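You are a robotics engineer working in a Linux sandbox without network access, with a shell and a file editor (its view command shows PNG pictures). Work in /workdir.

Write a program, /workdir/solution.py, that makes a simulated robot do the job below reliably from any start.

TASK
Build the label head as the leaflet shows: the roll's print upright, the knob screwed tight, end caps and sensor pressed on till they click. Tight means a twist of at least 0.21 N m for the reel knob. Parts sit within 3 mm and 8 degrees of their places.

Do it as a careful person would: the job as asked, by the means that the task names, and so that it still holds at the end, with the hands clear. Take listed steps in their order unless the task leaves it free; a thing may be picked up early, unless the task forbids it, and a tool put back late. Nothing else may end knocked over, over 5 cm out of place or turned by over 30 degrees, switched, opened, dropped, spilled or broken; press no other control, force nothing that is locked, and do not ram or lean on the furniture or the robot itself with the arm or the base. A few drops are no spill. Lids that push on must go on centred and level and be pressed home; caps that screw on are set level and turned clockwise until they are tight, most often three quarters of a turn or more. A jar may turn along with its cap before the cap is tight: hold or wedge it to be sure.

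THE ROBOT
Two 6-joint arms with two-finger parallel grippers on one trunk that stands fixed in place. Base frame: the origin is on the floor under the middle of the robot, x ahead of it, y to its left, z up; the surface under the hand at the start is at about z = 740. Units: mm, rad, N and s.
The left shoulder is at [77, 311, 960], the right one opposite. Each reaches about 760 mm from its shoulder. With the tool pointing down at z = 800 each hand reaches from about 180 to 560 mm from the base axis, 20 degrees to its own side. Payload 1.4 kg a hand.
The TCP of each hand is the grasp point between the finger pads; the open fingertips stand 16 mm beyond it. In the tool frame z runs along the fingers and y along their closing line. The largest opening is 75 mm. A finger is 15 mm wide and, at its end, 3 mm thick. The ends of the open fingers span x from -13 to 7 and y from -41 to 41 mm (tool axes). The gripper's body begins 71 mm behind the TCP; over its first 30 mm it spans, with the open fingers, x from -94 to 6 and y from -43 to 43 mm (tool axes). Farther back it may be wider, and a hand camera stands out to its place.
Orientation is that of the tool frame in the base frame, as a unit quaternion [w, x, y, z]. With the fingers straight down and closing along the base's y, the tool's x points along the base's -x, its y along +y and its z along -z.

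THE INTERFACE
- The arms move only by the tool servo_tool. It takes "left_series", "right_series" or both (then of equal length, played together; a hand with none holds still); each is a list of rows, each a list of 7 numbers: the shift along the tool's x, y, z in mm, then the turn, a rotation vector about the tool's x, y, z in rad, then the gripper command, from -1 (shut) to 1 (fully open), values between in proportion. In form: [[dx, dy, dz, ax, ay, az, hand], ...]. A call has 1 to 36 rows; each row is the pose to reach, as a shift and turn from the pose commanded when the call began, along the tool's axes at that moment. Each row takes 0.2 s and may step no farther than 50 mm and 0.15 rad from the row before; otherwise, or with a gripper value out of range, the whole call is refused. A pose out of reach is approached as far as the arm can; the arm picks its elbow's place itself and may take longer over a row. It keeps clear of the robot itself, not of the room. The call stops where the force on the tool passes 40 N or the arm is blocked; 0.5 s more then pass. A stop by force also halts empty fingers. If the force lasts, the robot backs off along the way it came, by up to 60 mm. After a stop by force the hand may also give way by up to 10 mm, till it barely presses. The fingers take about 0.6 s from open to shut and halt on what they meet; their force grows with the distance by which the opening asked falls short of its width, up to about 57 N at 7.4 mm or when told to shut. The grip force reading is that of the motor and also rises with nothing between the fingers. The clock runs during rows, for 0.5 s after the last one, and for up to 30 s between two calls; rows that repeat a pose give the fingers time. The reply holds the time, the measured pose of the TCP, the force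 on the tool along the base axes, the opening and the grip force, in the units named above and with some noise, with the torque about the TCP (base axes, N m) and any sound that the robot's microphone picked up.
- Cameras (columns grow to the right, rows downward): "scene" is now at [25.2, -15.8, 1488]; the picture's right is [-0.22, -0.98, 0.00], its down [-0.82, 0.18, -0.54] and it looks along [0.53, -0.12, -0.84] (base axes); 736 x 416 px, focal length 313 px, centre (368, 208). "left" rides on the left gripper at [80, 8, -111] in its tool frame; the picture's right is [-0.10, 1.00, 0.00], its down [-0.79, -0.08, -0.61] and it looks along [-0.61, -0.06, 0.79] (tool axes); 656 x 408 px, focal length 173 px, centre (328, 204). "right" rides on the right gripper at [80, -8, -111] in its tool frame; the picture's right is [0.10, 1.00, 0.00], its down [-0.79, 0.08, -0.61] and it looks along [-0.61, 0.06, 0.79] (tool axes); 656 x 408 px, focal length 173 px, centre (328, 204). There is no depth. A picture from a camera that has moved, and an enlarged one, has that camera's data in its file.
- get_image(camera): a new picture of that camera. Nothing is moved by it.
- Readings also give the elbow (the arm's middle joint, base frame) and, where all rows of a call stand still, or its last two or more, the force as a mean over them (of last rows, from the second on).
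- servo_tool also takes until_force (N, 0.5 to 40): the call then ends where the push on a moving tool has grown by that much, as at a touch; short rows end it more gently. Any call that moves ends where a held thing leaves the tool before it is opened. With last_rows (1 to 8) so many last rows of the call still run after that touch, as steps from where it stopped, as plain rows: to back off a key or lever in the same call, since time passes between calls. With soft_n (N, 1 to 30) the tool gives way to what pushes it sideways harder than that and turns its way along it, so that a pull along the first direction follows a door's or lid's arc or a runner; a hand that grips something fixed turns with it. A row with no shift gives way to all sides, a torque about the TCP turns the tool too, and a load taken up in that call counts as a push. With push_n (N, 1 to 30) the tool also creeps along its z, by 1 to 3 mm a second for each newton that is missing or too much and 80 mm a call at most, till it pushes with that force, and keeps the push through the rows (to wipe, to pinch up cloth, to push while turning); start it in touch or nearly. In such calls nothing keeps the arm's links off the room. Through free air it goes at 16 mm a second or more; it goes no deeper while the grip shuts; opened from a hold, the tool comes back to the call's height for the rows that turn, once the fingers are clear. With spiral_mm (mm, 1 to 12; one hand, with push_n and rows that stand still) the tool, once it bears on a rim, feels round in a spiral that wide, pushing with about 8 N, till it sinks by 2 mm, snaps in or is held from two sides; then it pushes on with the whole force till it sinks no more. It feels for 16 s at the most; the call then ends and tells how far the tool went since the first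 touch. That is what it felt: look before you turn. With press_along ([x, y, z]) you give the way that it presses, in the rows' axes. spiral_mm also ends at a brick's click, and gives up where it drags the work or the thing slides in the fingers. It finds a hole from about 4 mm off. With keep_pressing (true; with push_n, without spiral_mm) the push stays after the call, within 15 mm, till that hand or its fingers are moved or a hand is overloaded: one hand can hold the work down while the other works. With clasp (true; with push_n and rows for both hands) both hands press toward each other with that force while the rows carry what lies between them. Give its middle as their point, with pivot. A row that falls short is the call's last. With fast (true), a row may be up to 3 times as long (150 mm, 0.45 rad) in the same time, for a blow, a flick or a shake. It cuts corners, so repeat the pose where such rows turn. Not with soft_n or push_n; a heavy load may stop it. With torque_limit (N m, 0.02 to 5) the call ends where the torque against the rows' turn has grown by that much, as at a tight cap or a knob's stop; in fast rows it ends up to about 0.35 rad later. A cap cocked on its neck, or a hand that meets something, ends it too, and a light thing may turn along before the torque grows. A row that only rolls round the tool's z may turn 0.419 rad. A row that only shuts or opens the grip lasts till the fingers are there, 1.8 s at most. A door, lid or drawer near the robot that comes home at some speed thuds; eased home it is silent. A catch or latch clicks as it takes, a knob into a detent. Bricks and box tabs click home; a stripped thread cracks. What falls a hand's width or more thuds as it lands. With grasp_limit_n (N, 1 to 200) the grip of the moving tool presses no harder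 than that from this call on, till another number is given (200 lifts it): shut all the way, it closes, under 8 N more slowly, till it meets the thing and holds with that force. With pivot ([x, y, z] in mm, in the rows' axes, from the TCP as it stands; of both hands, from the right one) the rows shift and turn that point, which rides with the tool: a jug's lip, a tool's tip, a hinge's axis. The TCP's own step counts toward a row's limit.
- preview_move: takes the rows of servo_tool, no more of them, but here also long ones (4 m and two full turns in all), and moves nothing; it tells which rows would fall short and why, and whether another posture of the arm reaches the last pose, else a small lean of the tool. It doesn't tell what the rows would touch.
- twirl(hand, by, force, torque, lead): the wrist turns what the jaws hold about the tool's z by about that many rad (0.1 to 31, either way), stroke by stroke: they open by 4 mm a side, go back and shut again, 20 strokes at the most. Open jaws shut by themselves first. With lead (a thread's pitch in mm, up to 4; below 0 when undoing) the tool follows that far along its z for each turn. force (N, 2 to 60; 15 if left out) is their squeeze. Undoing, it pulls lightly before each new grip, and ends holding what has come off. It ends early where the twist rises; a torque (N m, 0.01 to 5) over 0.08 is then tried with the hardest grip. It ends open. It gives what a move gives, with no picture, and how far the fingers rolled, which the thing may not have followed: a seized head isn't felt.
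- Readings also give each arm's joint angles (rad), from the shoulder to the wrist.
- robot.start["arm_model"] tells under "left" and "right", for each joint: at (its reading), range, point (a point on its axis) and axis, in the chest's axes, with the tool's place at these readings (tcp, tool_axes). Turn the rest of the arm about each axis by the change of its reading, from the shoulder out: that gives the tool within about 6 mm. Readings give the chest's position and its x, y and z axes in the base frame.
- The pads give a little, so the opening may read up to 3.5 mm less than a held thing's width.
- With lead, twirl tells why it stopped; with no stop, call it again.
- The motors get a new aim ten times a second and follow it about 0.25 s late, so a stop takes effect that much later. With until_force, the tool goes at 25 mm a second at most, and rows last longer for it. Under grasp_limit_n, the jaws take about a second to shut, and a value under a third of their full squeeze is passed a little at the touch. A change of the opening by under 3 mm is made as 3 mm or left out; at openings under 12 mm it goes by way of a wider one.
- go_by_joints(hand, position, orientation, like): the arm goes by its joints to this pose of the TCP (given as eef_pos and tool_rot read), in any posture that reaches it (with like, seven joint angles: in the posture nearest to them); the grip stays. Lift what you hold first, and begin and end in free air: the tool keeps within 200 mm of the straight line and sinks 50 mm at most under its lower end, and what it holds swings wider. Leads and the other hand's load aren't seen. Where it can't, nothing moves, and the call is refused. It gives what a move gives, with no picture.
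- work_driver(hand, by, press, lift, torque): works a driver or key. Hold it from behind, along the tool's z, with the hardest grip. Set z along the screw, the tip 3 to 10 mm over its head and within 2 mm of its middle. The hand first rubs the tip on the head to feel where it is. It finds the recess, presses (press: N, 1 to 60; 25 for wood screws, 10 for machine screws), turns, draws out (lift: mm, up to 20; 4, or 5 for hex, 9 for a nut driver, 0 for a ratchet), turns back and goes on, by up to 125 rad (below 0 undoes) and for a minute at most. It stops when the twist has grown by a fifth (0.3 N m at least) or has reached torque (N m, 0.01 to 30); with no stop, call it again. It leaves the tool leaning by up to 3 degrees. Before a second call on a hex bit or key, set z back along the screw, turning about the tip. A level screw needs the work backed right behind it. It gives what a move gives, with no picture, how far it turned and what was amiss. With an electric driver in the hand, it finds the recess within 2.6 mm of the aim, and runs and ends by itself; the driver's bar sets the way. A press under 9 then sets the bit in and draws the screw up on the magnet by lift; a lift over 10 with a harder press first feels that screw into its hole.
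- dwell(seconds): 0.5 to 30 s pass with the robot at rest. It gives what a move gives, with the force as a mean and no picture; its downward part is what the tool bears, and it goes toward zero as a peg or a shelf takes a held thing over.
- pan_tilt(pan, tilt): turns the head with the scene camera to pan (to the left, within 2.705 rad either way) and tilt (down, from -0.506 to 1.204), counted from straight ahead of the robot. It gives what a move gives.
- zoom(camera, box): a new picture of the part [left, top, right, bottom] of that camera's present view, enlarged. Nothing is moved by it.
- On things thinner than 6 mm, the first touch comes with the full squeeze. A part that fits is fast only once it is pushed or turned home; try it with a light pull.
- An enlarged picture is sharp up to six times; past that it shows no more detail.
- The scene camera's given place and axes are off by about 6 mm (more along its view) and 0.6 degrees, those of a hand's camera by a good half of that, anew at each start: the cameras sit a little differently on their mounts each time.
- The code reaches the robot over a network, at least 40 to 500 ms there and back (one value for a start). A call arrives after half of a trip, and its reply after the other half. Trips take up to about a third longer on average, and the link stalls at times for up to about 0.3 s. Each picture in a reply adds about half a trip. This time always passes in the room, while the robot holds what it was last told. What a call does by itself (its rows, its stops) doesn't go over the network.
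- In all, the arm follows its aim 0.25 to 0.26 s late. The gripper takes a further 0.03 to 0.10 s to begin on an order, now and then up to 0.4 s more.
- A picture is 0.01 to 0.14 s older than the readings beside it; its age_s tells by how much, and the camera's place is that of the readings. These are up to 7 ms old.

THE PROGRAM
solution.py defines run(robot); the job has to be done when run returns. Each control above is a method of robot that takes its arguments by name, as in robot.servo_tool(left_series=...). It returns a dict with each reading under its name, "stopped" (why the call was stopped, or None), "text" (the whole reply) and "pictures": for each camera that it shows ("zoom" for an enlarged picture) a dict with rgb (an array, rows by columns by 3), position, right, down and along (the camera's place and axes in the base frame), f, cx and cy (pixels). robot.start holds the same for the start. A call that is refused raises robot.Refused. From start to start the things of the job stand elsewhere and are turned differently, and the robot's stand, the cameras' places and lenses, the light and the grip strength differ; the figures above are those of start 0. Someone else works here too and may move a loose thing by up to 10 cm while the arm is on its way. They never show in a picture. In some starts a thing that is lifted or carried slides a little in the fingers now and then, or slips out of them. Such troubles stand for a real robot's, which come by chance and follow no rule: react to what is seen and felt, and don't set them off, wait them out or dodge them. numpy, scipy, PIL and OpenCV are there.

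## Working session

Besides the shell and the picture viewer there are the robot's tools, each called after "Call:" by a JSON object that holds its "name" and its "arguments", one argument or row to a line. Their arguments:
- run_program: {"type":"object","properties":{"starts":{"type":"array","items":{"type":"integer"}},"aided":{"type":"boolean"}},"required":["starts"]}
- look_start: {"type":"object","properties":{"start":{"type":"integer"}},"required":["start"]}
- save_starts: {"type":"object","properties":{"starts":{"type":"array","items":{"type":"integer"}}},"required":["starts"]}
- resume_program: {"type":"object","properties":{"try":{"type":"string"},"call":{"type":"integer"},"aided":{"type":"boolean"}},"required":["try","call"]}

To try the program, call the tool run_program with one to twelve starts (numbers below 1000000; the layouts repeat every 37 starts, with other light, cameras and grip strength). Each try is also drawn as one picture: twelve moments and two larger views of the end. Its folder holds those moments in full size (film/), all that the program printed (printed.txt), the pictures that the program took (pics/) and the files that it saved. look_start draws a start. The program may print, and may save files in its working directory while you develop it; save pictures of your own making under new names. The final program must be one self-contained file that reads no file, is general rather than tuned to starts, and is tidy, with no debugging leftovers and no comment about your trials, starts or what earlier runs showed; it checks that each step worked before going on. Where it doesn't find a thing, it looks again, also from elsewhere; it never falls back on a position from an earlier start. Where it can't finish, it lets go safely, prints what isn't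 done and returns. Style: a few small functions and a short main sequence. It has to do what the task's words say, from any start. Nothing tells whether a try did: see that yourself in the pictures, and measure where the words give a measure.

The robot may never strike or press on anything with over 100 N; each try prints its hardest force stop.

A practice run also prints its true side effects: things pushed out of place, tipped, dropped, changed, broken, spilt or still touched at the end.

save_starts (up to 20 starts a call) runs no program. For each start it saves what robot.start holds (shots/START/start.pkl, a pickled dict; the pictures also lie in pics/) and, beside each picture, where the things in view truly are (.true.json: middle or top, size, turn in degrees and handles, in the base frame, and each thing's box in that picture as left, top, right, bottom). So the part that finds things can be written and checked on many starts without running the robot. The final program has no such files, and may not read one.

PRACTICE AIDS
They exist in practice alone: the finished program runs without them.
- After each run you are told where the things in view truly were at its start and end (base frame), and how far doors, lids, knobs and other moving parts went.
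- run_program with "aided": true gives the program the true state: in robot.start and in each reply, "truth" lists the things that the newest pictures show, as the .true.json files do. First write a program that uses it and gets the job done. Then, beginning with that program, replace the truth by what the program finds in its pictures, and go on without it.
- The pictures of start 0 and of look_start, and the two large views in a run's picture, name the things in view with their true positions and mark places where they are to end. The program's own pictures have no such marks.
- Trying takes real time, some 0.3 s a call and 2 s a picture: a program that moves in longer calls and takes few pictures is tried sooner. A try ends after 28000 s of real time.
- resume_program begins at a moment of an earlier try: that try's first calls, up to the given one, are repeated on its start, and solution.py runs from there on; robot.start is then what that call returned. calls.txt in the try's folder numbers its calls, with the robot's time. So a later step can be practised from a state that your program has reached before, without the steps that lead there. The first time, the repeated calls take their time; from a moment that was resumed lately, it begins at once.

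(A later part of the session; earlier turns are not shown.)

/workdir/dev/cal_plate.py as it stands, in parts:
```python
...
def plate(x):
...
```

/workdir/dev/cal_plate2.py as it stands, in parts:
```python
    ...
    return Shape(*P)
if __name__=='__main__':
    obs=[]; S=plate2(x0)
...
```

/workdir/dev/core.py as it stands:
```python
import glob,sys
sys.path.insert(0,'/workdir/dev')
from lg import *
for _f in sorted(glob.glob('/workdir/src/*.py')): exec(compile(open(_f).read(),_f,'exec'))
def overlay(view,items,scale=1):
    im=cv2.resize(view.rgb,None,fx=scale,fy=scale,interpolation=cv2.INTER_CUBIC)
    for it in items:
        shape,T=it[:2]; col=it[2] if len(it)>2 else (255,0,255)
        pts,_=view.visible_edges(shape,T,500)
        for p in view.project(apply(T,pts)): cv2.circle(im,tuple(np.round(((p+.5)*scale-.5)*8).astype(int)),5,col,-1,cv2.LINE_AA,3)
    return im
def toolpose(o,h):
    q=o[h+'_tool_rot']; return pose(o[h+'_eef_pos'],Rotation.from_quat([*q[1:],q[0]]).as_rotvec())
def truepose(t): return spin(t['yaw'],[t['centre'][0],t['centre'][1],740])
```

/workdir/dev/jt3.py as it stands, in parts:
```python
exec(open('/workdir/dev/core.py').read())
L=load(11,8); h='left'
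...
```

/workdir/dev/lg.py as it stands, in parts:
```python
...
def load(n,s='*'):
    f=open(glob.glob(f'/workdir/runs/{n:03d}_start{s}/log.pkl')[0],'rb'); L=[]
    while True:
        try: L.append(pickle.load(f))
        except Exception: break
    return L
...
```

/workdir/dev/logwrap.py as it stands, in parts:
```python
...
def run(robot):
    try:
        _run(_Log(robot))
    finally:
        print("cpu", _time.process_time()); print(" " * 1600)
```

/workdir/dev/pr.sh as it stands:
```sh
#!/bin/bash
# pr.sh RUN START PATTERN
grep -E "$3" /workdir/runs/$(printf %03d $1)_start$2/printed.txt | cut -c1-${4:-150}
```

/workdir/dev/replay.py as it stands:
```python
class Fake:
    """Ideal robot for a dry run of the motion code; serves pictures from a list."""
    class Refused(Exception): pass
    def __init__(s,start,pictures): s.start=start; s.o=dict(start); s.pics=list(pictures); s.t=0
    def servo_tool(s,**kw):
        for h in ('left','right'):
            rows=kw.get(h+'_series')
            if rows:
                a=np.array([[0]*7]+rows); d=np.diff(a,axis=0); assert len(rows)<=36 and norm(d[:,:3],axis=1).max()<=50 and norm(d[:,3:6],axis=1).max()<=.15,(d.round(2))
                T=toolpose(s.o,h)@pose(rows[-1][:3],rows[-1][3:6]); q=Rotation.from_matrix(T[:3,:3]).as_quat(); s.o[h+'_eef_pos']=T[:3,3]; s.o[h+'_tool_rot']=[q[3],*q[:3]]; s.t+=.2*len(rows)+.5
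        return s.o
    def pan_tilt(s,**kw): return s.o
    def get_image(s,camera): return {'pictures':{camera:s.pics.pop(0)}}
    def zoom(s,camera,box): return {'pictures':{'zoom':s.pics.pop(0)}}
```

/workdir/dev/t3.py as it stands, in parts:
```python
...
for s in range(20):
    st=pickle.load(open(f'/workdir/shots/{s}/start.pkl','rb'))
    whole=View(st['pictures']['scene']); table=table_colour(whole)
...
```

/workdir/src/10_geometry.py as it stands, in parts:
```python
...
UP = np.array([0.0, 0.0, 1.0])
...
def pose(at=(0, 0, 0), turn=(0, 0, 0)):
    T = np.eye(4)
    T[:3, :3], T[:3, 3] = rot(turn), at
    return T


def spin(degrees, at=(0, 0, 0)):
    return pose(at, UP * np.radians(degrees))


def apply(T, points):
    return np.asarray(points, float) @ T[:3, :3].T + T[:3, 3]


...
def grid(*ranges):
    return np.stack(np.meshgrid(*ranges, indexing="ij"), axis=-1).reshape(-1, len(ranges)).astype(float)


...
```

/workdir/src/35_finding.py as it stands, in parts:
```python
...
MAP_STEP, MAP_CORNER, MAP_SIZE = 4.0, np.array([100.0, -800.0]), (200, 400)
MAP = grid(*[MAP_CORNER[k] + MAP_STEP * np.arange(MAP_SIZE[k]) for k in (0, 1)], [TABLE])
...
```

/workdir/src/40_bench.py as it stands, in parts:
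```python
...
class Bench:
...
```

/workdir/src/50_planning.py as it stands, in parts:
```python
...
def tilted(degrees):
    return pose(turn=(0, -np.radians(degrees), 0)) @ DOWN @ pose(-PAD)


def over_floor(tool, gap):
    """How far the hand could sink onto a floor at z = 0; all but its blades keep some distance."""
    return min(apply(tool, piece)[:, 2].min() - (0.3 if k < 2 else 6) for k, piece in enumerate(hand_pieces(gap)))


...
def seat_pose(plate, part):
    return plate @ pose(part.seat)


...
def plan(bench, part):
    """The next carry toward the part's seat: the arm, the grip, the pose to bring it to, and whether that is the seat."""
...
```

Call:
{"name": "run_program", "arguments": {
  "starts": [0,1,2,3,4,5],
  "aided": true
}}

```text
start 0: the program ran to its end; ended at 642 s after 358 calls; force stops 0; side effects: none; picture: runs/015_start0/film.png
truly, at the start (base frame, mm): label head plate middle [509.0, -111.0, 786.0], turned -89.0 degrees; reel hub middle [367.0, 202.0, 762.0], turned -20.0 degrees; narrow label roll middle [510.0, 292.0, 760.0], turned 60.0 degrees; reel disc middle [496.0, 153.0, 747.0], turned -140.0 degrees; guide roller middle [583.0, 234.0, 761.0], turned 54.0 degrees; guide roller middle [724.0, 263.0, 761.0], turned 53.0 degrees; drive roller middle [356.0, 33.0, 761.0], turned -13.0 degrees; card core middle [657.0, -253.0, 761.0], turned -80.0 degrees; peel block middle [378.0, -218.0, 761.0], turned 116.0 degrees; reel knob middle [301.0, 353.0, 748.0], turned 13.0 degrees; end cap middle [595.0, 179.0, 747.0], turned -128.0 degrees; end cap middle [634.0, -348.0, 747.0], turned 135.0 degrees; gap sensor middle [299.0, -360.0, 749.0], turned -36.0 degrees
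truly, at the end (base frame, mm): label head plate middle [509.0, -111.0, 786.0], turned -89.0 degrees; reel hub middle [527.0, -21.0, 781.0], turned -14.0 degrees; narrow label roll middle [527.0, -20.0, 782.0], turned 86.0 degrees; reel disc middle [528.0, -21.0, 811.0], turned -74.0 degrees; guide roller middle [549.0, -98.0, 780.0], turned 85.0 degrees; guide roller middle [463.0, -82.0, 780.0], turned 40.0 degrees; drive roller middle [356.0, 33.0, 761.0], turned -13.0 degrees; card core middle [657.0, -253.0, 761.0], turned -80.0 degrees; peel block middle [378.0, -218.0, 761.0], turned 116.0 degrees; reel knob middle [528.0, -21.0, 827.0], turned -7.0 degrees; end cap middle [595.0, 179.0, 747.0], turned -128.0 degrees; end cap middle [634.0, -348.0, 747.0], turned 135.0 degrees; gap sensor middle [299.0, -360.0, 749.0], turned -36.0 degrees
eld call 346
  plate [ 0.31 -0.42  0.18] [-0.02  0.22 -0.05] 0.85
    snap 56 wide call 346
  off [ 0.39  1.22 -3.56] [-0.08 -0.13  0.39]
    settle [-1.63 -0.19 -3.31] [ 0.21  0.32 -0.09] [ 0.5 -1.1 -1.4]
    settle [-0.14  1.33 -3.71] [-0.06  0.39 -0.11] [ 0.2 -0.1 -0.2]
    settle [-0.33  1.22 -3.02] [ 0.    0.5  -0.01] [-0.8 -0.4 -0.4]
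  bear 47.5 3.0 [-1.29 -0.14 44.05] [-0.26  0.36  0.02] [ 1.7 -1.7 -0.2] 
  bear -1.0 0 [ 0.02 -0.93  3.49] [-0.33  0.1  -0.02] [-0.1 -0.2  0.3] 
  bear 0.5 3.0 [-1.37 -0.88  0.17] [-0.15  0.22 -0.19] [ 1.1 -0.2  1.4] 
  plate [ 0.25 -0.57  0.1 ] [-0.08  0.27 -0.04] 0.82
    snap 57 wide call 357
  seated front guide roller [-0.35  0.18  0.21] [ 0.03  0.17 -0.01] 0.82
    snap 58 seated call 357
Stopped: there is no way to bring it to its place. Not fitted: back end cap, front end cap, card core, drive roller, peel block, gap sensor.
cpu 25.777496522

start 1: the program ran to its end; ended at 651 s after 270 calls; force stops 0; side effects: none; picture: runs/015_start1/film.png
truly, at the start (base frame, mm): label head plate middle [571.0, 58.0, 786.0], turned -78.0 degrees; reel hub middle [646.0, 406.0, 762.0], turned 5.0 degrees; narrow label roll middle [441.0, 288.0, 760.0], turned -156.0 degrees; reel disc middle [383.0, 1.0, 747.0], turned 155.0 degrees; guide roller middle [712.0, 90.0, 761.0], turned -103.0 degrees; guide roller middle [378.0, 90.0, 761.0], turned 125.0 degrees; drive roller middle [438.0, -261.0, 761.0], turned -50.0 degrees; card core middle [638.0, -345.0, 761.0], turned 161.0 degrees; peel block middle [588.0, -264.0, 761.0], turned 86.0 degrees; reel knob middle [430.0, 133.0, 748.0], turned 139.0 degrees; end cap middle [627.0, -251.0, 747.0], turned -158.0 degrees; end cap middle [562.0, -429.0, 747.0], turned -60.0 degrees; gap sensor middle [480.0, -374.0, 749.0], turned 155.0 degrees
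truly, at the end (base frame, mm): label head plate middle [571.0, 58.0, 786.0], turned -78.0 degrees; reel hub middle [572.0, 150.0, 781.0], turned -77.0 degrees; narrow label roll middle [572.0, 149.0, 782.0], turned -121.0 degrees; reel disc middle [572.0, 150.0, 811.0], turned -113.0 degrees; guide roller middle [712.0, 90.0, 761.0], turned -103.0 degrees; guide roller middle [378.0, 90.0, 761.0], turned 125.0 degrees; drive roller middle [438.0, -261.0, 761.0], turned -50.0 degrees; card core middle [638.0, -345.0, 761.0], turned 161.0 degrees; peel block middle [588.0, -264.0, 761.0], turned 86.0 degrees; reel knob middle [572.0, 150.0, 827.0], turned 29.0 degrees; end cap middle [627.0, -251.0, 747.0], turned -158.0 degrees; end cap middle [562.0, -429.0, 747.0], turned -60.0 degrees; gap sensor middle [480.0, -374.0, 749.0], turned 155.0 degrees
ommanded pose is now the measured one
  stroke 62 0.0 [-2.47  0.81 -0.26] -0.08 [-1.4  1.  -0.3] 30.7
  tighten 60.1 1.0 -0.02
  tighten 58.6 1.7 -0.01
  tighten 57.1 2.1 0.16
  tighten 55.6 2.0 0.05
  tighten 54.1 2.3 0.1
  tighten 52.6 2.5 0.18
  tighten 51.1 2.1 0.09
  tighten 49.6 2.3 0.11
  tighten 48.1 2.9 0.28
  tighten 46.6 2.6 0.21
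  tighten 45.1 2.9 0.23
  tighten 43.6 3.0 0.23
  tighten 42.1 3.0 0.27
  tighten 40.6 3.2 0.37
  tighten 39.1 3.2 0.29
  tighten 37.6 3.4 0.3
  tighten 36.1 3.5 0.37
  tighten 34.6 3.8 0.54
  plate [ 0.87  2.29 -0.14] [ 0.17 -0.17  0.32] 0.87
    snap 39 wide call 269
  seated reel knob [0.19 0.42 0.33] [-0.06 -0.09 -0.  ] 0.71
    snap 40 seated call 269
Stopped: there is no way to bring it to its place. Not fitted: back guide roller, front guide roller, back end cap, front end cap, card core, drive roller, peel block, gap sensor.
cpu 20.765416154

start 2: the program ran to its end; ended at 668 s after 313 calls; force stops 0; side effects: none; picture: runs/015_start2/film.png
truly, at the start (base frame, mm): label head plate middle [378.0, -177.0, 786.0], turned 175.0 degrees; reel hub middle [383.0, 330.0, 762.0], turned -90.0 degrees; narrow label roll middle [430.0, 123.0, 760.0], turned 68.0 degrees; reel disc middle [305.0, 10.0, 747.0], turned -33.0 degrees; guide roller middle [357.0, 254.0, 761.0], turned 19.0 degrees; guide roller middle [476.0, 273.0, 761.0], turned 91.0 degrees; drive roller middle [293.0, -301.0, 761.0], turned 126.0 degrees; card core middle [468.0, -483.0, 761.0], turned 65.0 degrees; peel block middle [300.0, -477.0, 761.0], turned 40.0 degrees; reel knob middle [343.0, 175.0, 748.0], turned -163.0 degrees; end cap middle [448.0, 49.0, 747.0], turned 32.0 degrees; end cap middle [581.0, -336.0, 747.0], turned 34.0 degrees; gap sensor middle [508.0, -417.0, 749.0], turned -52.0 degrees
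truly, at the end (base frame, mm): label head plate middle [378.0, -178.0, 786.0], turned 175.0 degrees; reel hub middle [467.0, -205.0, 781.0], turned -149.0 degrees; narrow label roll middle [467.0, -206.0, 782.0], turned -165.0 degrees; reel disc middle [467.0, -205.0, 811.0], turned -98.0 degrees; guide roller middle [412.0, -135.0, 780.0], turned -88.0 degrees; guide roller middle [387.0, -218.0, 780.0], turned -9.0 degrees; drive roller middle [293.0, -301.0, 761.0], turned 126.0 degrees; card core middle [468.0, -483.0, 761.0], turned 65.0 degrees; peel block middle [300.0, -477.0, 761.0], turned 40.0 degrees; reel knob middle [466.0, -205.0, 827.0], turned -72.0 degrees; end cap middle [387.0, -218.0, 808.0], turned -170.0 degrees; end cap middle [581.0, -336.0, 747.0], turned 34.0 degrees; gap sensor middle [508.0, -417.0, 749.0], turned -52.0 degrees
3 -0.02] 0.93
    snap 65 wide call 300
  off [ 0.8  -0.19  2.19] [-0.3   0.09  0.09]
    settle [-0.89  0.3  -0.07] [ 0.02  0.13 -0.02] [-1.1  1.2  0.1]
  bear 5.5 3.0 [ 0.05 -0.02  2.32] [ 0.07 -0.03 -0.3 ] [1.2 0.9 1.2] 
  bear -0.7 3.0 [ 0.09 -0.52  0.4 ] [-0.15  0.03 -0.55] [-0.5  0.2  3.2] 
  bear 0.4 6 [-0.7   0.53  0.21] [-0.16  0.03 -0.39] [0.4 0.3 4.9] 
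  bear 0.2 9 [-0.83  0.63 -0.56] [-0.05 -0.   -0.14] [-0.1 -0.5  9. ] 
  bear -0.6 12 [-0.41  0.43 -1.73] [-0.08 -0.11 -0.3 ] [ 0.6  0.  11.6] snap
  bear -1.7 0.0 [ 0.25 -0.76  0.  ] [-0.41 -0.02 -0.15] [0.4 1.  0.1] 
  plate [-0.12  0.37  0.26] [-0.18  0.22  0.05] 0.96
    snap 66 wide call 312
  seated back end cap [-0.37 -0.04  0.21] [0.37 0.08 0.02] 0.8
    snap 67 seated call 312
Stopped: there is no way to bring it to its place. Not fitted: front end cap, card core, drive roller, peel block, gap sensor.
cpu 27.430294544

start 3: the program ran to its end; ended at 669 s after 316 calls; force stops 0; side effects: none; picture: runs/015_start3/film.png
truly, at the start (base frame, mm): label head plate middle [466.0, -117.0, 786.0], turned 174.0 degrees; reel hub middle [401.0, 64.0, 762.0], turned 55.0 degrees; narrow label roll middle [410.0, 350.0, 760.0], turned -35.0 degrees; reel disc middle [490.0, 234.0, 747.0], turned 139.0 degrees; guide roller middle [314.0, 28.0, 761.0], turned 2.0 degrees; guide roller middle [335.0, 171.0, 761.0], turned 19.0 degrees; drive roller middle [524.0, -461.0, 761.0], turned 52.0 degrees; card core middle [344.0, -286.0, 761.0], turned -110.0 degrees; peel block middle [280.0, -155.0, 761.0], turned -100.0 degrees; reel knob middle [557.0, 90.0, 748.0], turned 10.0 degrees; end cap middle [645.0, -137.0, 747.0], turned 78.0 degrees; end cap middle [584.0, -252.0, 747.0], turned 49.0 degrees; gap sensor middle [579.0, -379.0, 749.0], turned -150.0 degrees
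truly, at the end (base frame, mm): label head plate middle [466.0, -117.0, 786.0], turned 174.0 degrees; reel hub middle [553.0, -147.0, 781.0], turned 75.0 degrees; narrow label roll middle [554.0, -148.0, 782.0], turned -10.0 degrees; reel disc middle [553.0, -147.0, 811.0], turned 49.0 degrees; guide roller middle [502.0, -76.0, 780.0], turned 117.0 degrees; guide roller middle [474.0, -158.0, 780.0], turned 44.0 degrees; drive roller middle [524.0, -461.0, 761.0], turned 52.0 degrees; card core middle [344.0, -286.0, 761.0], turned -110.0 degrees; peel block middle [280.0, -155.0, 761.0], turned -100.0 degrees; reel knob middle [554.0, -147.0, 827.0], turned -108.0 degrees; end cap middle [645.0, -137.0, 747.0], turned 78.0 degrees; end cap middle [584.0, -252.0, 747.0], turned 49.0 degrees; gap sensor middle [579.0, -379.0, 749.0], turned -150.0 degrees
 0.85 0.84
    snap 59 held call 304
  plate [-0.2  -0.27  1.41] [ 0.19  0.07 -0.02] 0.9
    snap 60 wide call 304
  off [0.98 0.15 1.64] [-0.05  0.15  0.06]
    settle [0.19 0.77 1.61] [ 0.19  0.08 -0.13] [0.1 0.4 0.7]
    settle [0.19 0.77 1.61] [ 0.19  0.08 -0.13] [0.1 0.3 0.4]
    settle [ 0.31 -0.82 -0.29] [-0.2  -0.07  0.02] [-0.5 -1.  -0.7]
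  bear 47.5 3.0 [ 0.85  0.85 34.59] [ 0.59 -0.63  0.3 ] [0.4 0.7 0.4] 
  bear -1.0 0 [-0.13 -1.19  0.15] [-0.05 -0.52  0.13] [ 0.8 -0.1  0.2] 
  bear -1 3.0 [ 2.11 -0.24 -0.96] [ 0.1  -0.55  0.13] [-2.5 -1.5  3. ] 
  plate [-0.15  0.33  1.67] [ 0.35  0.21 -0.  ] 0.89
    snap 61 wide call 315
  seated front guide roller [-0.1  -0.4   0.19] [0.02 0.17 0.  ] 0.9
    snap 62 seated call 315
Stopped: there is no way to bring it to its place. Not fitted: back end cap, front end cap, card core, drive roller, peel block, gap sensor.
cpu 26.701933579

start 4: the program ran to its end; ended at 927 s after 539 calls; force stops 0; side effects: none; picture: runs/015_start4/film.png
truly, at the start (base frame, mm): label head plate middle [456.0, 32.0, 786.0], turned 8.0 degrees; reel hub middle [302.0, 219.0, 762.0], turned -93.0 degrees; narrow label roll middle [271.0, 335.0, 760.0], turned 32.0 degrees; reel disc middle [407.0, 249.0, 747.0], turned 163.0 degrees; guide roller middle [481.0, -96.0, 761.0], turned -152.0 degrees; guide roller middle [417.0, 355.0, 761.0], turned -91.0 degrees; drive roller middle [310.0, -278.0, 761.0], turned 56.0 degrees; card core middle [385.0, -214.0, 761.0], turned 30.0 degrees; peel block middle [293.0, -177.0, 761.0], turned 141.0 degrees; reel knob middle [497.0, 170.0, 748.0], turned -131.0 degrees; end cap middle [418.0, -144.0, 747.0], turned -154.0 degrees; end cap middle [375.0, -333.0, 747.0], turned -42.0 degrees; gap sensor middle [547.0, -424.0, 749.0], turned 141.0 degrees
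truly, at the end (base frame, mm): label head plate middle [452.0, 29.0, 786.0], turned 9.0 degrees; reel hub middle [361.0, 34.0, 781.0], turned -68.0 degrees; narrow label roll middle [361.0, 34.0, 782.0], turned 49.0 degrees; reel disc middle [361.0, 34.0, 811.0], turned -178.0 degrees; guide roller middle [434.0, 66.0, 780.0], turned 116.0 degrees; guide roller middle [430.0, -20.0, 780.0], turned -53.0 degrees; drive roller middle [492.0, 61.0, 780.0], turned 9.0 degrees; card core middle [551.0, 82.0, 780.0], turned 95.0 degrees; peel block middle [558.0, 1.0, 777.0], turned -172.0 degrees; reel knob middle [360.0, 34.0, 827.0], turned -149.0 degrees; end cap middle [430.0, -20.0, 808.0], turned -146.0 degrees; end cap middle [434.0, 66.0, 808.0], turned -123.0 degrees; gap sensor middle [489.0, -11.0, 780.0], turned -170.0 degrees
 -0.8]
    settle [0.27 0.19 3.3 ] [ 0.15 -0.15 -0.02] [-2.3 -1.4  0.4]
    settle [1.07 0.58 1.79] [ 0.16 -0.26 -0.02] [-0.3  0.  -0.6]
  bear 4.0 3.0 [0.85 0.69 1.54] [-0.12 -0.3  -0.  ] [-2.2 -2.7  2. ] 
  bear -1 3.0 [0.77 0.2  1.14] [-0.13 -0.3  -0.11] [-3.  -2.6  3.3] 
  bear 1.1 6 [1.1  0.02 0.67] [-0.02 -0.43 -0.01] [-1.4 -0.6  4.9] 
  bear 0.7 9 [1.19 0.25 0.04] [-0.12 -0.3   0.  ] [-1.5 -0.6  7.9] 
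  bear 0.0 12 [ 1.39  0.36 -1.  ] [ 0.08 -0.66 -0.02] [-3.8 -1.5 11.2] 
  bear -1.0 15 [ 1.31  0.24 -1.45] [-0.12 -0.3   0.  ] [-0.2  1.  15.8] 
  bear -1.5 18 [ 2.06  0.04 -3.24] [-0.12 -0.42  0.11] [-0.1  0.9 16.9] snap
  bear -3.2 0.0 [ 0.71 -0.12  0.4 ] [-0.33 -0.04  0.03] [-4.2 -2.9 -0.4] 
  plate [ 0.2  -0.25  0.24] [ 0.1  -0.09 -0.04] 0.91
    snap 125 wide call 538
  seated gap sensor [ 0.02 -0.45  1.08] [-0.38 -0.03  0.82] 0.85
    snap 126 seated call 538
cpu 41.283167613

start 5: the program ran to its end; ended at 722 s after 421 calls; force stops 0; side effects: none; picture: runs/015_start5/film.png
truly, at the start (base frame, mm): label head plate middle [417.0, -19.0, 786.0], turned -89.0 degrees; reel hub middle [483.0, 379.0, 762.0], turned -174.0 degrees; narrow label roll middle [261.0, -8.0, 760.0], turned 75.0 degrees; reel disc middle [270.0, 162.0, 747.0], turned 81.0 degrees; guide roller middle [432.0, 214.0, 761.0], turned 12.0 degrees; guide roller middle [265.0, 84.0, 761.0], turned -113.0 degrees; drive roller middle [532.0, -304.0, 761.0], turned 162.0 degrees; card core middle [347.0, -205.0, 761.0], turned 166.0 degrees; peel block middle [540.0, -14.0, 761.0], turned -14.0 degrees; reel knob middle [297.0, 287.0, 748.0], turned -120.0 degrees; end cap middle [309.0, -125.0, 747.0], turned -59.0 degrees; end cap middle [368.0, -432.0, 747.0], turned 39.0 degrees; gap sensor middle [466.0, -262.0, 749.0], turned -2.0 degrees
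truly, at the end (base frame, mm): label head plate middle [418.0, -18.0, 786.0], turned -89.0 degrees; reel hub middle [437.0, 71.0, 781.0], turned 114.0 degrees; narrow label roll middle [437.0, 71.0, 782.0], turned 98.0 degrees; reel disc middle [437.0, 71.0, 811.0], turned -46.0 degrees; guide roller middle [373.0, 11.0, 780.0], turned -78.0 degrees; guide roller middle [459.0, -6.0, 780.0], turned 158.0 degrees; drive roller middle [444.0, -63.0, 780.0], turned -90.0 degrees; card core middle [455.0, -124.0, 780.0], turned 112.0 degrees; peel block middle [540.0, -14.0, 761.0], turned -14.0 degrees; reel knob middle [437.0, 72.0, 827.0], turned 121.0 degrees; end cap middle [373.0, 11.0, 808.0], turned 7.0 degrees; end cap middle [458.0, -6.0, 808.0], turned 6.0 degrees; gap sensor middle [466.0, -262.0, 749.0], turned -2.0 degrees
 0.86
    snap 94 wide call 397
  off [-0.59  0.46 -0.11] [0.21 0.02 0.17]
    settle [ 0.77 -0.67  0.64] [ 0.06  0.07 -0.13] [0.9 0.5 0. ]
    settle [ 0.58 -0.77  0.37] [ 0.07  0.23 -0.13] [ 0.3 -0.6  0. ]
  bear 32.5 3.0 [ 0.25 -1.37 24.16] [-0.36  0.28  0.05] [ 1.8  0.3 -0.5] 
  bear -1.0 0 [-0.15 -0.43  0.83] [-0.18  0.41  0.06] [-0.1 -0.2  0.2] 
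  bear -1 3.0 [ 0.27 -1.38 -1.56] [-0.3   0.19  0.12] [0.6 0.7 2.5] 
  plate [-0.4  -0.11  0.82] [-0.05 -0.03  0.01] 0.9
    snap 95 wide call 407
  seated drive roller [-0.03 -1.01 -1.36] [-0.19 -0.25 -0.05] 0.94
    snap 96 seated call 407
  plan peel block right tilt 18 cost 5.8 0.0 from [547. -30. 739.] to [ 378. -131.  756.]
  loose peel block [-2.1 14.   1.1] 0.35
    snap 97 loose call 409
TROUBLE peel block it is no longer where it was [409]
Stopped: the plate is not to be seen. Not fitted: peel block, gap sensor.
cpu 33.774548013
```

```bash
cd /workdir; du -sh runs; for s in 0 1 2 3 4 5; do echo == $s; dev/pr.sh 15 $s 'TROUBLE|Stopped|Error|cpu|range'; done
```

```text
1.7G	runs
== 0
  range 75 -25
Stopped: there is no way to bring it to its place. Not fitted: back end cap, front end cap, card core, drive roller, peel block, gap sensor.
cpu 25.777496522
== 1
  range 100 -40
Stopped: there is no way to bring it to its place. Not fitted: back guide roller, front guide roller, back end cap, front end cap, card core, drive ro
cpu 20.765416154
== 2
  range 195 -30
Stopped: there is no way to bring it to its place. Not fitted: front end cap, card core, drive roller, peel block, gap sensor.
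cpu 27.430294544
== 3
  range 150 -15
Stopped: there is no way to bring it to its place. Not fitted: back end cap, front end cap, card core, drive roller, peel block, gap sensor.
cpu 26.701933579
== 4
  range 60 -160
TROUBLE back end cap it does not click [312]
cpu 41.283167613
== 5
  range 160 -55
TROUBLE peel block it is no longer where it was [409]
Stopped: the plate is not to be seen. Not fitted: peel block, gap sensor.
cpu 33.774548013
```

```bash
cd /workdir && sed -i 's/print(" " \* 1600)/print(" " * 1600 + ".")/' dev/logwrap.py && cat > dev/plansim.py <<'E'
exec(open('/workdir/dev/core.py').read())
exec(open('/workdir/dev/replay.py').read())
import json,io,contextlib
NAMES={'reel hub':['reel hub'],'narrow label roll':['label roll'],'reel disc':['reel disc'],'reel knob':['reel knob'],'guide roller':['back guide roller','front guide roller'],'end cap':['back end cap','front end cap'],'card core':['card core'],'drive roller':['drive roller'],'peel block':['peel block'],'gap sensor':['gap sensor']}
def truth(s):
    T=[]
    for f in sorted(glob.glob(f'/workdir/shots/{s}/pics/*.true.json')):
        j=json.load(open(f)); j=j if isinstance(j,list) else j.get('things',j)
        for t in j:
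            if not any(t['name']==u['name'] and norm(np.subtract(t['centre'],u['centre']))<2 for u in T): T.append(t)
    return T
def make(s):
    st=pickle.load(open(f'/workdir/shots/{s}/start.pkl','rb')); b=Bench(Fake(st,[])); P={p.name:p for p in b.parts}
    leaf=None
    for t in truth(s):
        if t['name']=='label head plate': b.plate=truepose(t)
        elif 'leaflet' in t['name'] and 'label head' in t['name']: leaf=t
        elif t['name'] in NAMES:
            p=next((P[n] for n in NAMES[t['name']] if P[n].at is None),None)
            if p is None: continue
            p.at=truepose(t)
            if p.name=='gap sensor': p.at=truepose(t)@pose(UP*9,(np.pi/2,0,0))@pose(-p.shape.middle)
    c=np.array([770,b.plate[1,3]*.5,740.]) if leaf is None else np.array([*leaf['centre'][:2],740.])
    yaw=0 if leaf is None else leaf['yaw']+90
    foot=apply(spin(yaw,c),grid([-96],np.arange(-210,211,8),[0]))
    b.leaflet=np.concatenate([foot+(0.25*z,0,z) for z in range(0,280,20)])
    return b,leaf
def refresh(b):
    bare=np.ones(len(MAP),np.uint8); bare[(MAP[:,0]<215)|(abs(MAP[:,1])>560)|(MAP[:,0]>850)]=0
    loc=apply(inv(b.plate),MAP); bare[(abs(loc[:,0])<140)&(abs(loc[:,1])<75)]=0
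    b.free=cv2.distanceTransform(bare.reshape(MAP_SIZE),cv2.DIST_L2,3)*MAP_STEP
if __name__=='__main__':
  for s in map(int,sys.argv[1:]):
    b,leaf=make(s); refresh(b); out=[]
    for p in b.parts:
        if p.at is None: out.append('?'); p.done=True; p.at=seat_pose(b.plate,p); continue
        o=''
        for k in range(5):
            buf=io.StringIO()
            try:
                with contextlib.redirect_stdout(buf): arm,grip,target,is_seat=plan(b,p)
            except Trouble: o+='FAIL:'+p.name.split()[-1]; break
            w=buf.getvalue().split(); o+=f"{arm.name[0]}{w[w.index('tilt')+1]}({float(w[w.index('cost')+1]):.0f})"
            p.at=target
            if is_seat: break
        p.done=True; p.at=seat_pose(b.plate,p); out.append(o)
    print(s,'L' if leaf else '-',' '.join(out),flush=True)
E
(python dev/plansim.py 0 1 2 3 4 5 6 7 8 9 > /tmp/a.txt 2>&1 & python dev/plansim.py 10 11 12 13 14 15 16 17 18 19 > /tmp/b.txt 2>&1; wait); cat /tmp/a.txt /tmp/b.txt; python - <<'E'
exec(open('/workdir/dev/core.py').read())
for t in range(-18,61,6): print(t, round(-over_floor(tilted(t),30),1),end='; ')
E
sed -n '/plan back end cap/,/plan front end cap/p' runs/015_start4/printed.txt | grep -E 'plan|bear|TROUBLE|down|seated' | cut -c1-130
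```

```text
0 - l24(9) l24(9) l24(8) l30(35) l-6(2)r18(6) l48(27) l36(17) r24(7) r36(23) r6(1) r0(0) r-48(17)r18(4)
1 - l30(11) l18(5) l18(4) l24(24) FAIL:roller l-6(2) r24(11)l30(11) r30(11) r36(16) r36(20) r18(7) r90(0)l-42(16)l24(7)
2 - l42(22) r24(7) r0(0) r18(14) r36(16) l24(7) r0(1) r0(1) r0(0) r6(1) r0(0) r-42(16)r18(4)
3 - r18(4) l0(0)r18(4) l0(0)r18(4) r36(28) r6(2) r18(4) FAIL:cap r-6(2) r0(0) r6(1) r0(0) r-48(16)r18(4)
4 - l0(0) l0(0) l0(0) l0(9) r18(4) l0(0) r18(4) r0(0) l30(12) r24(13) l36(18) r96(1)r-48(17)r12(2)
5 - l0(0) l0(0) l0(0) l0(9) l12(2) l0(0) r6(1) r0(0) r0(0) r6(1) l24(10) r-48(17)r18(4)
6 - l0(0) l0(0) l0(0) l6(11) l18(5) l0(0) r36(16) r24(7) r24(7) r30(12) r6(0) FAIL:sensor
7 - l0(1) l0(0) l0(0) l0(9) l30(11) l18(4) r0(0) r24(10) r18(4) r6(1) r6(0) FAIL:sensor
8 - r0(0) l24(7) r18(5) r24(19) r0(2) l18(6) r0(0) r12(6) r0(0) r12(2) r0(4) r-48(19)r6(1)
9 - l0(0) l0(0) l24(7) l0(9) l0(1) l0(0) r36(20) r0(0) r0(0) r6(1) r-6(0) r-48(16)r18(4)
10 - l30(11) l30(11) r0(0) l30(7)r6(9) l0(0)r24(7) l42(21)r0(2) r18(7) ? r54(49) r36(26) FAIL:block r-42(16)r24(7)
11 - l42(21) l42(23) r36(17) l48(57) r-6(5) l30(10) r0(0) r12(3) FAIL:core r6(1) r0(0) r-48(16)r18(4)
12 - l36(16) r24(7) FAIL:disc r42(36) l0(0)r18(6) l24(7) r30(15) r0(0) r0(0) r6(1) r6(0) FAIL:sensor
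13 - l24(7) l36(18) r18(4) l30(31) r12(2) l18(5) FAIL:cap r0(0) r0(0) r6(1) FAIL:block r90(0)l-48(16)r12(4)
14 - l0(0) l24(7) l0(0) FAIL:knob l18(6) l24(12) r0(0) r0(0) r24(7) FAIL:roller FAIL:block r90(0)l-48(16)r6(1)
15 - r18(4) l24(8) l24(7) r36(29) l42(30) r30(12) r36(20) r36(15) r0(0) r6(1) r0(0) FAIL:sensor
16 - r0(0) l18(4) l18(4) l18(19) r0(1) l24(7) r0(0) r0(0) r0(0) r6(1) r24(7) r108(4)l-42(16)r6(1)
17 - l-6(1) l0(0) l30(11) l6(9) l30(13) FAIL:roller l18(4) r0(0)l0(0) l36(16) l24(9) l12(3) r90(0)l-48(16)l6(1)
18 - l42(22) l-6(3) l-6(2) l12(15) FAIL:roller l0(0) r18(4) r0(0) r0(0) r6(1) r0(0) r120(14)l-48(16)l18(4)
19 - l48(33) r0(2) l24(8) r12(11) l0(0)r6(0) r12(4) r6(5) ? r0(0) r6(1) r0(0) FAIL:sensor
-18 6.9; -12 6.4; -6 5.9; 0 5.3; 6 5.9; 12 6.4; 18 6.9; 24 7.3; 30 7.6; 36 7.9; 42 8.0; 48 8.4; 54 24.5; 60 40.4;   plan back end cap right tilt 18 cost 3.8 0.0 from [ 392. -339.  740.] to [455.  63. 801.]
  bear 5.5 3.0 [ 0.38 -0.22 -0.22] [0.31 0.04 0.14] [-0.1  0.5  2.6] snap
  bear -1 3.0 [ 0.47 -0.06 -0.79] [0.54 0.14 0.13] [-2.4 -1.6  1.8] 
  bear -0.8 6 [ 0.75  0.7  -1.48] [0.54 0.15 0.24] [-2.5 -3.7  4.6] 
  bear -1.5 9 [ 0.45  0.46 -1.8 ] [0.54 0.04 0.26] [ 0.4 -0.7 10.5] 
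  bear -1.8 12 [ 0.69  1.44 -3.4 ] [ 0.53 -0.06  0.39] [-1.5 -1.6 11.6] 
  bear -3.4 15 [ 0.16  1.25 -3.72] [ 0.3  -0.06  0.27] [-0.6  0.4 15.4] 
  bear -3.7 18 [ 0.86  2.09 -4.21] [ 0.42 -0.05  0.39] [ 0.9  1.5 17.9] 
  bear -4.2 21 [ 0.17  2.8  -5.16] [0.77 0.15 0.36] [-2.6 -0.6 20.1] 
  bear -5.2 24 [-0.8   4.2  -7.38] [1.27 0.48 0.42] [-0.5  0.2 24.2] 
  bear -7.4 27 [-0.88  4.37 -8.13] [1.02 0.15 0.46] [-0.6 -0.4 26.1] 
  bear -8.1 30 [ -1.35   6.53 -13.71] [1.62 0.7  0.5 ] [-0.3  0.5 28.6] 
  bear -13.7 0.0 [ 1.23  0.75 -0.55] [-0.06 -0.03  0.28] [-0.5 -0.5  1.9] 
TROUBLE back end cap it does not click [312]
  down [0.35 0.58 0.11] [ 0.9 -1.3  5.5]
  plan back end cap left tilt 0 cost 0.0 0.0 from [277.  -7. 740.] to [457.  63. 801.]
  bear 5.5 3.0 [-0.87  0.13  1.16] [0.33 0.39 0.15] [0.1 0.4 0.7] 
  bear -1 3.0 [ 0.22  0.29 -0.28] [0.78 0.03 0.03] [ 0.4 -0.4  4.5] 
  bear -0.3 6 [-0.27  0.52 -0.47] [0.67 0.15 0.15] [-1.3  0.5  4.4] 
  bear -0.5 9 [-0.37  0.74 -0.96] [0.67 0.27 0.15] [ 2.  -1.5  9.4] 
  bear -1.0 12 [-0.41  0.09 -2.84] [0.56 0.39 0.04] [-2.   1.9  9.5] snap
  bear -2.8 0.0 [ 0.08  0.24 -0.26] [ 0.43 -0.07 -0.09] [ 0.8  0.3 -0.9] 
  seated back end cap [ 0.13  0.53 -0.74] [ 0.24 -0.08 -0.  ] 0.87
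    snap 71 seated call 352
  plan front end cap right tilt 0 cost 0.0 0.0 from [ 436. -151.  740.] to [446. -27. 801.]
```

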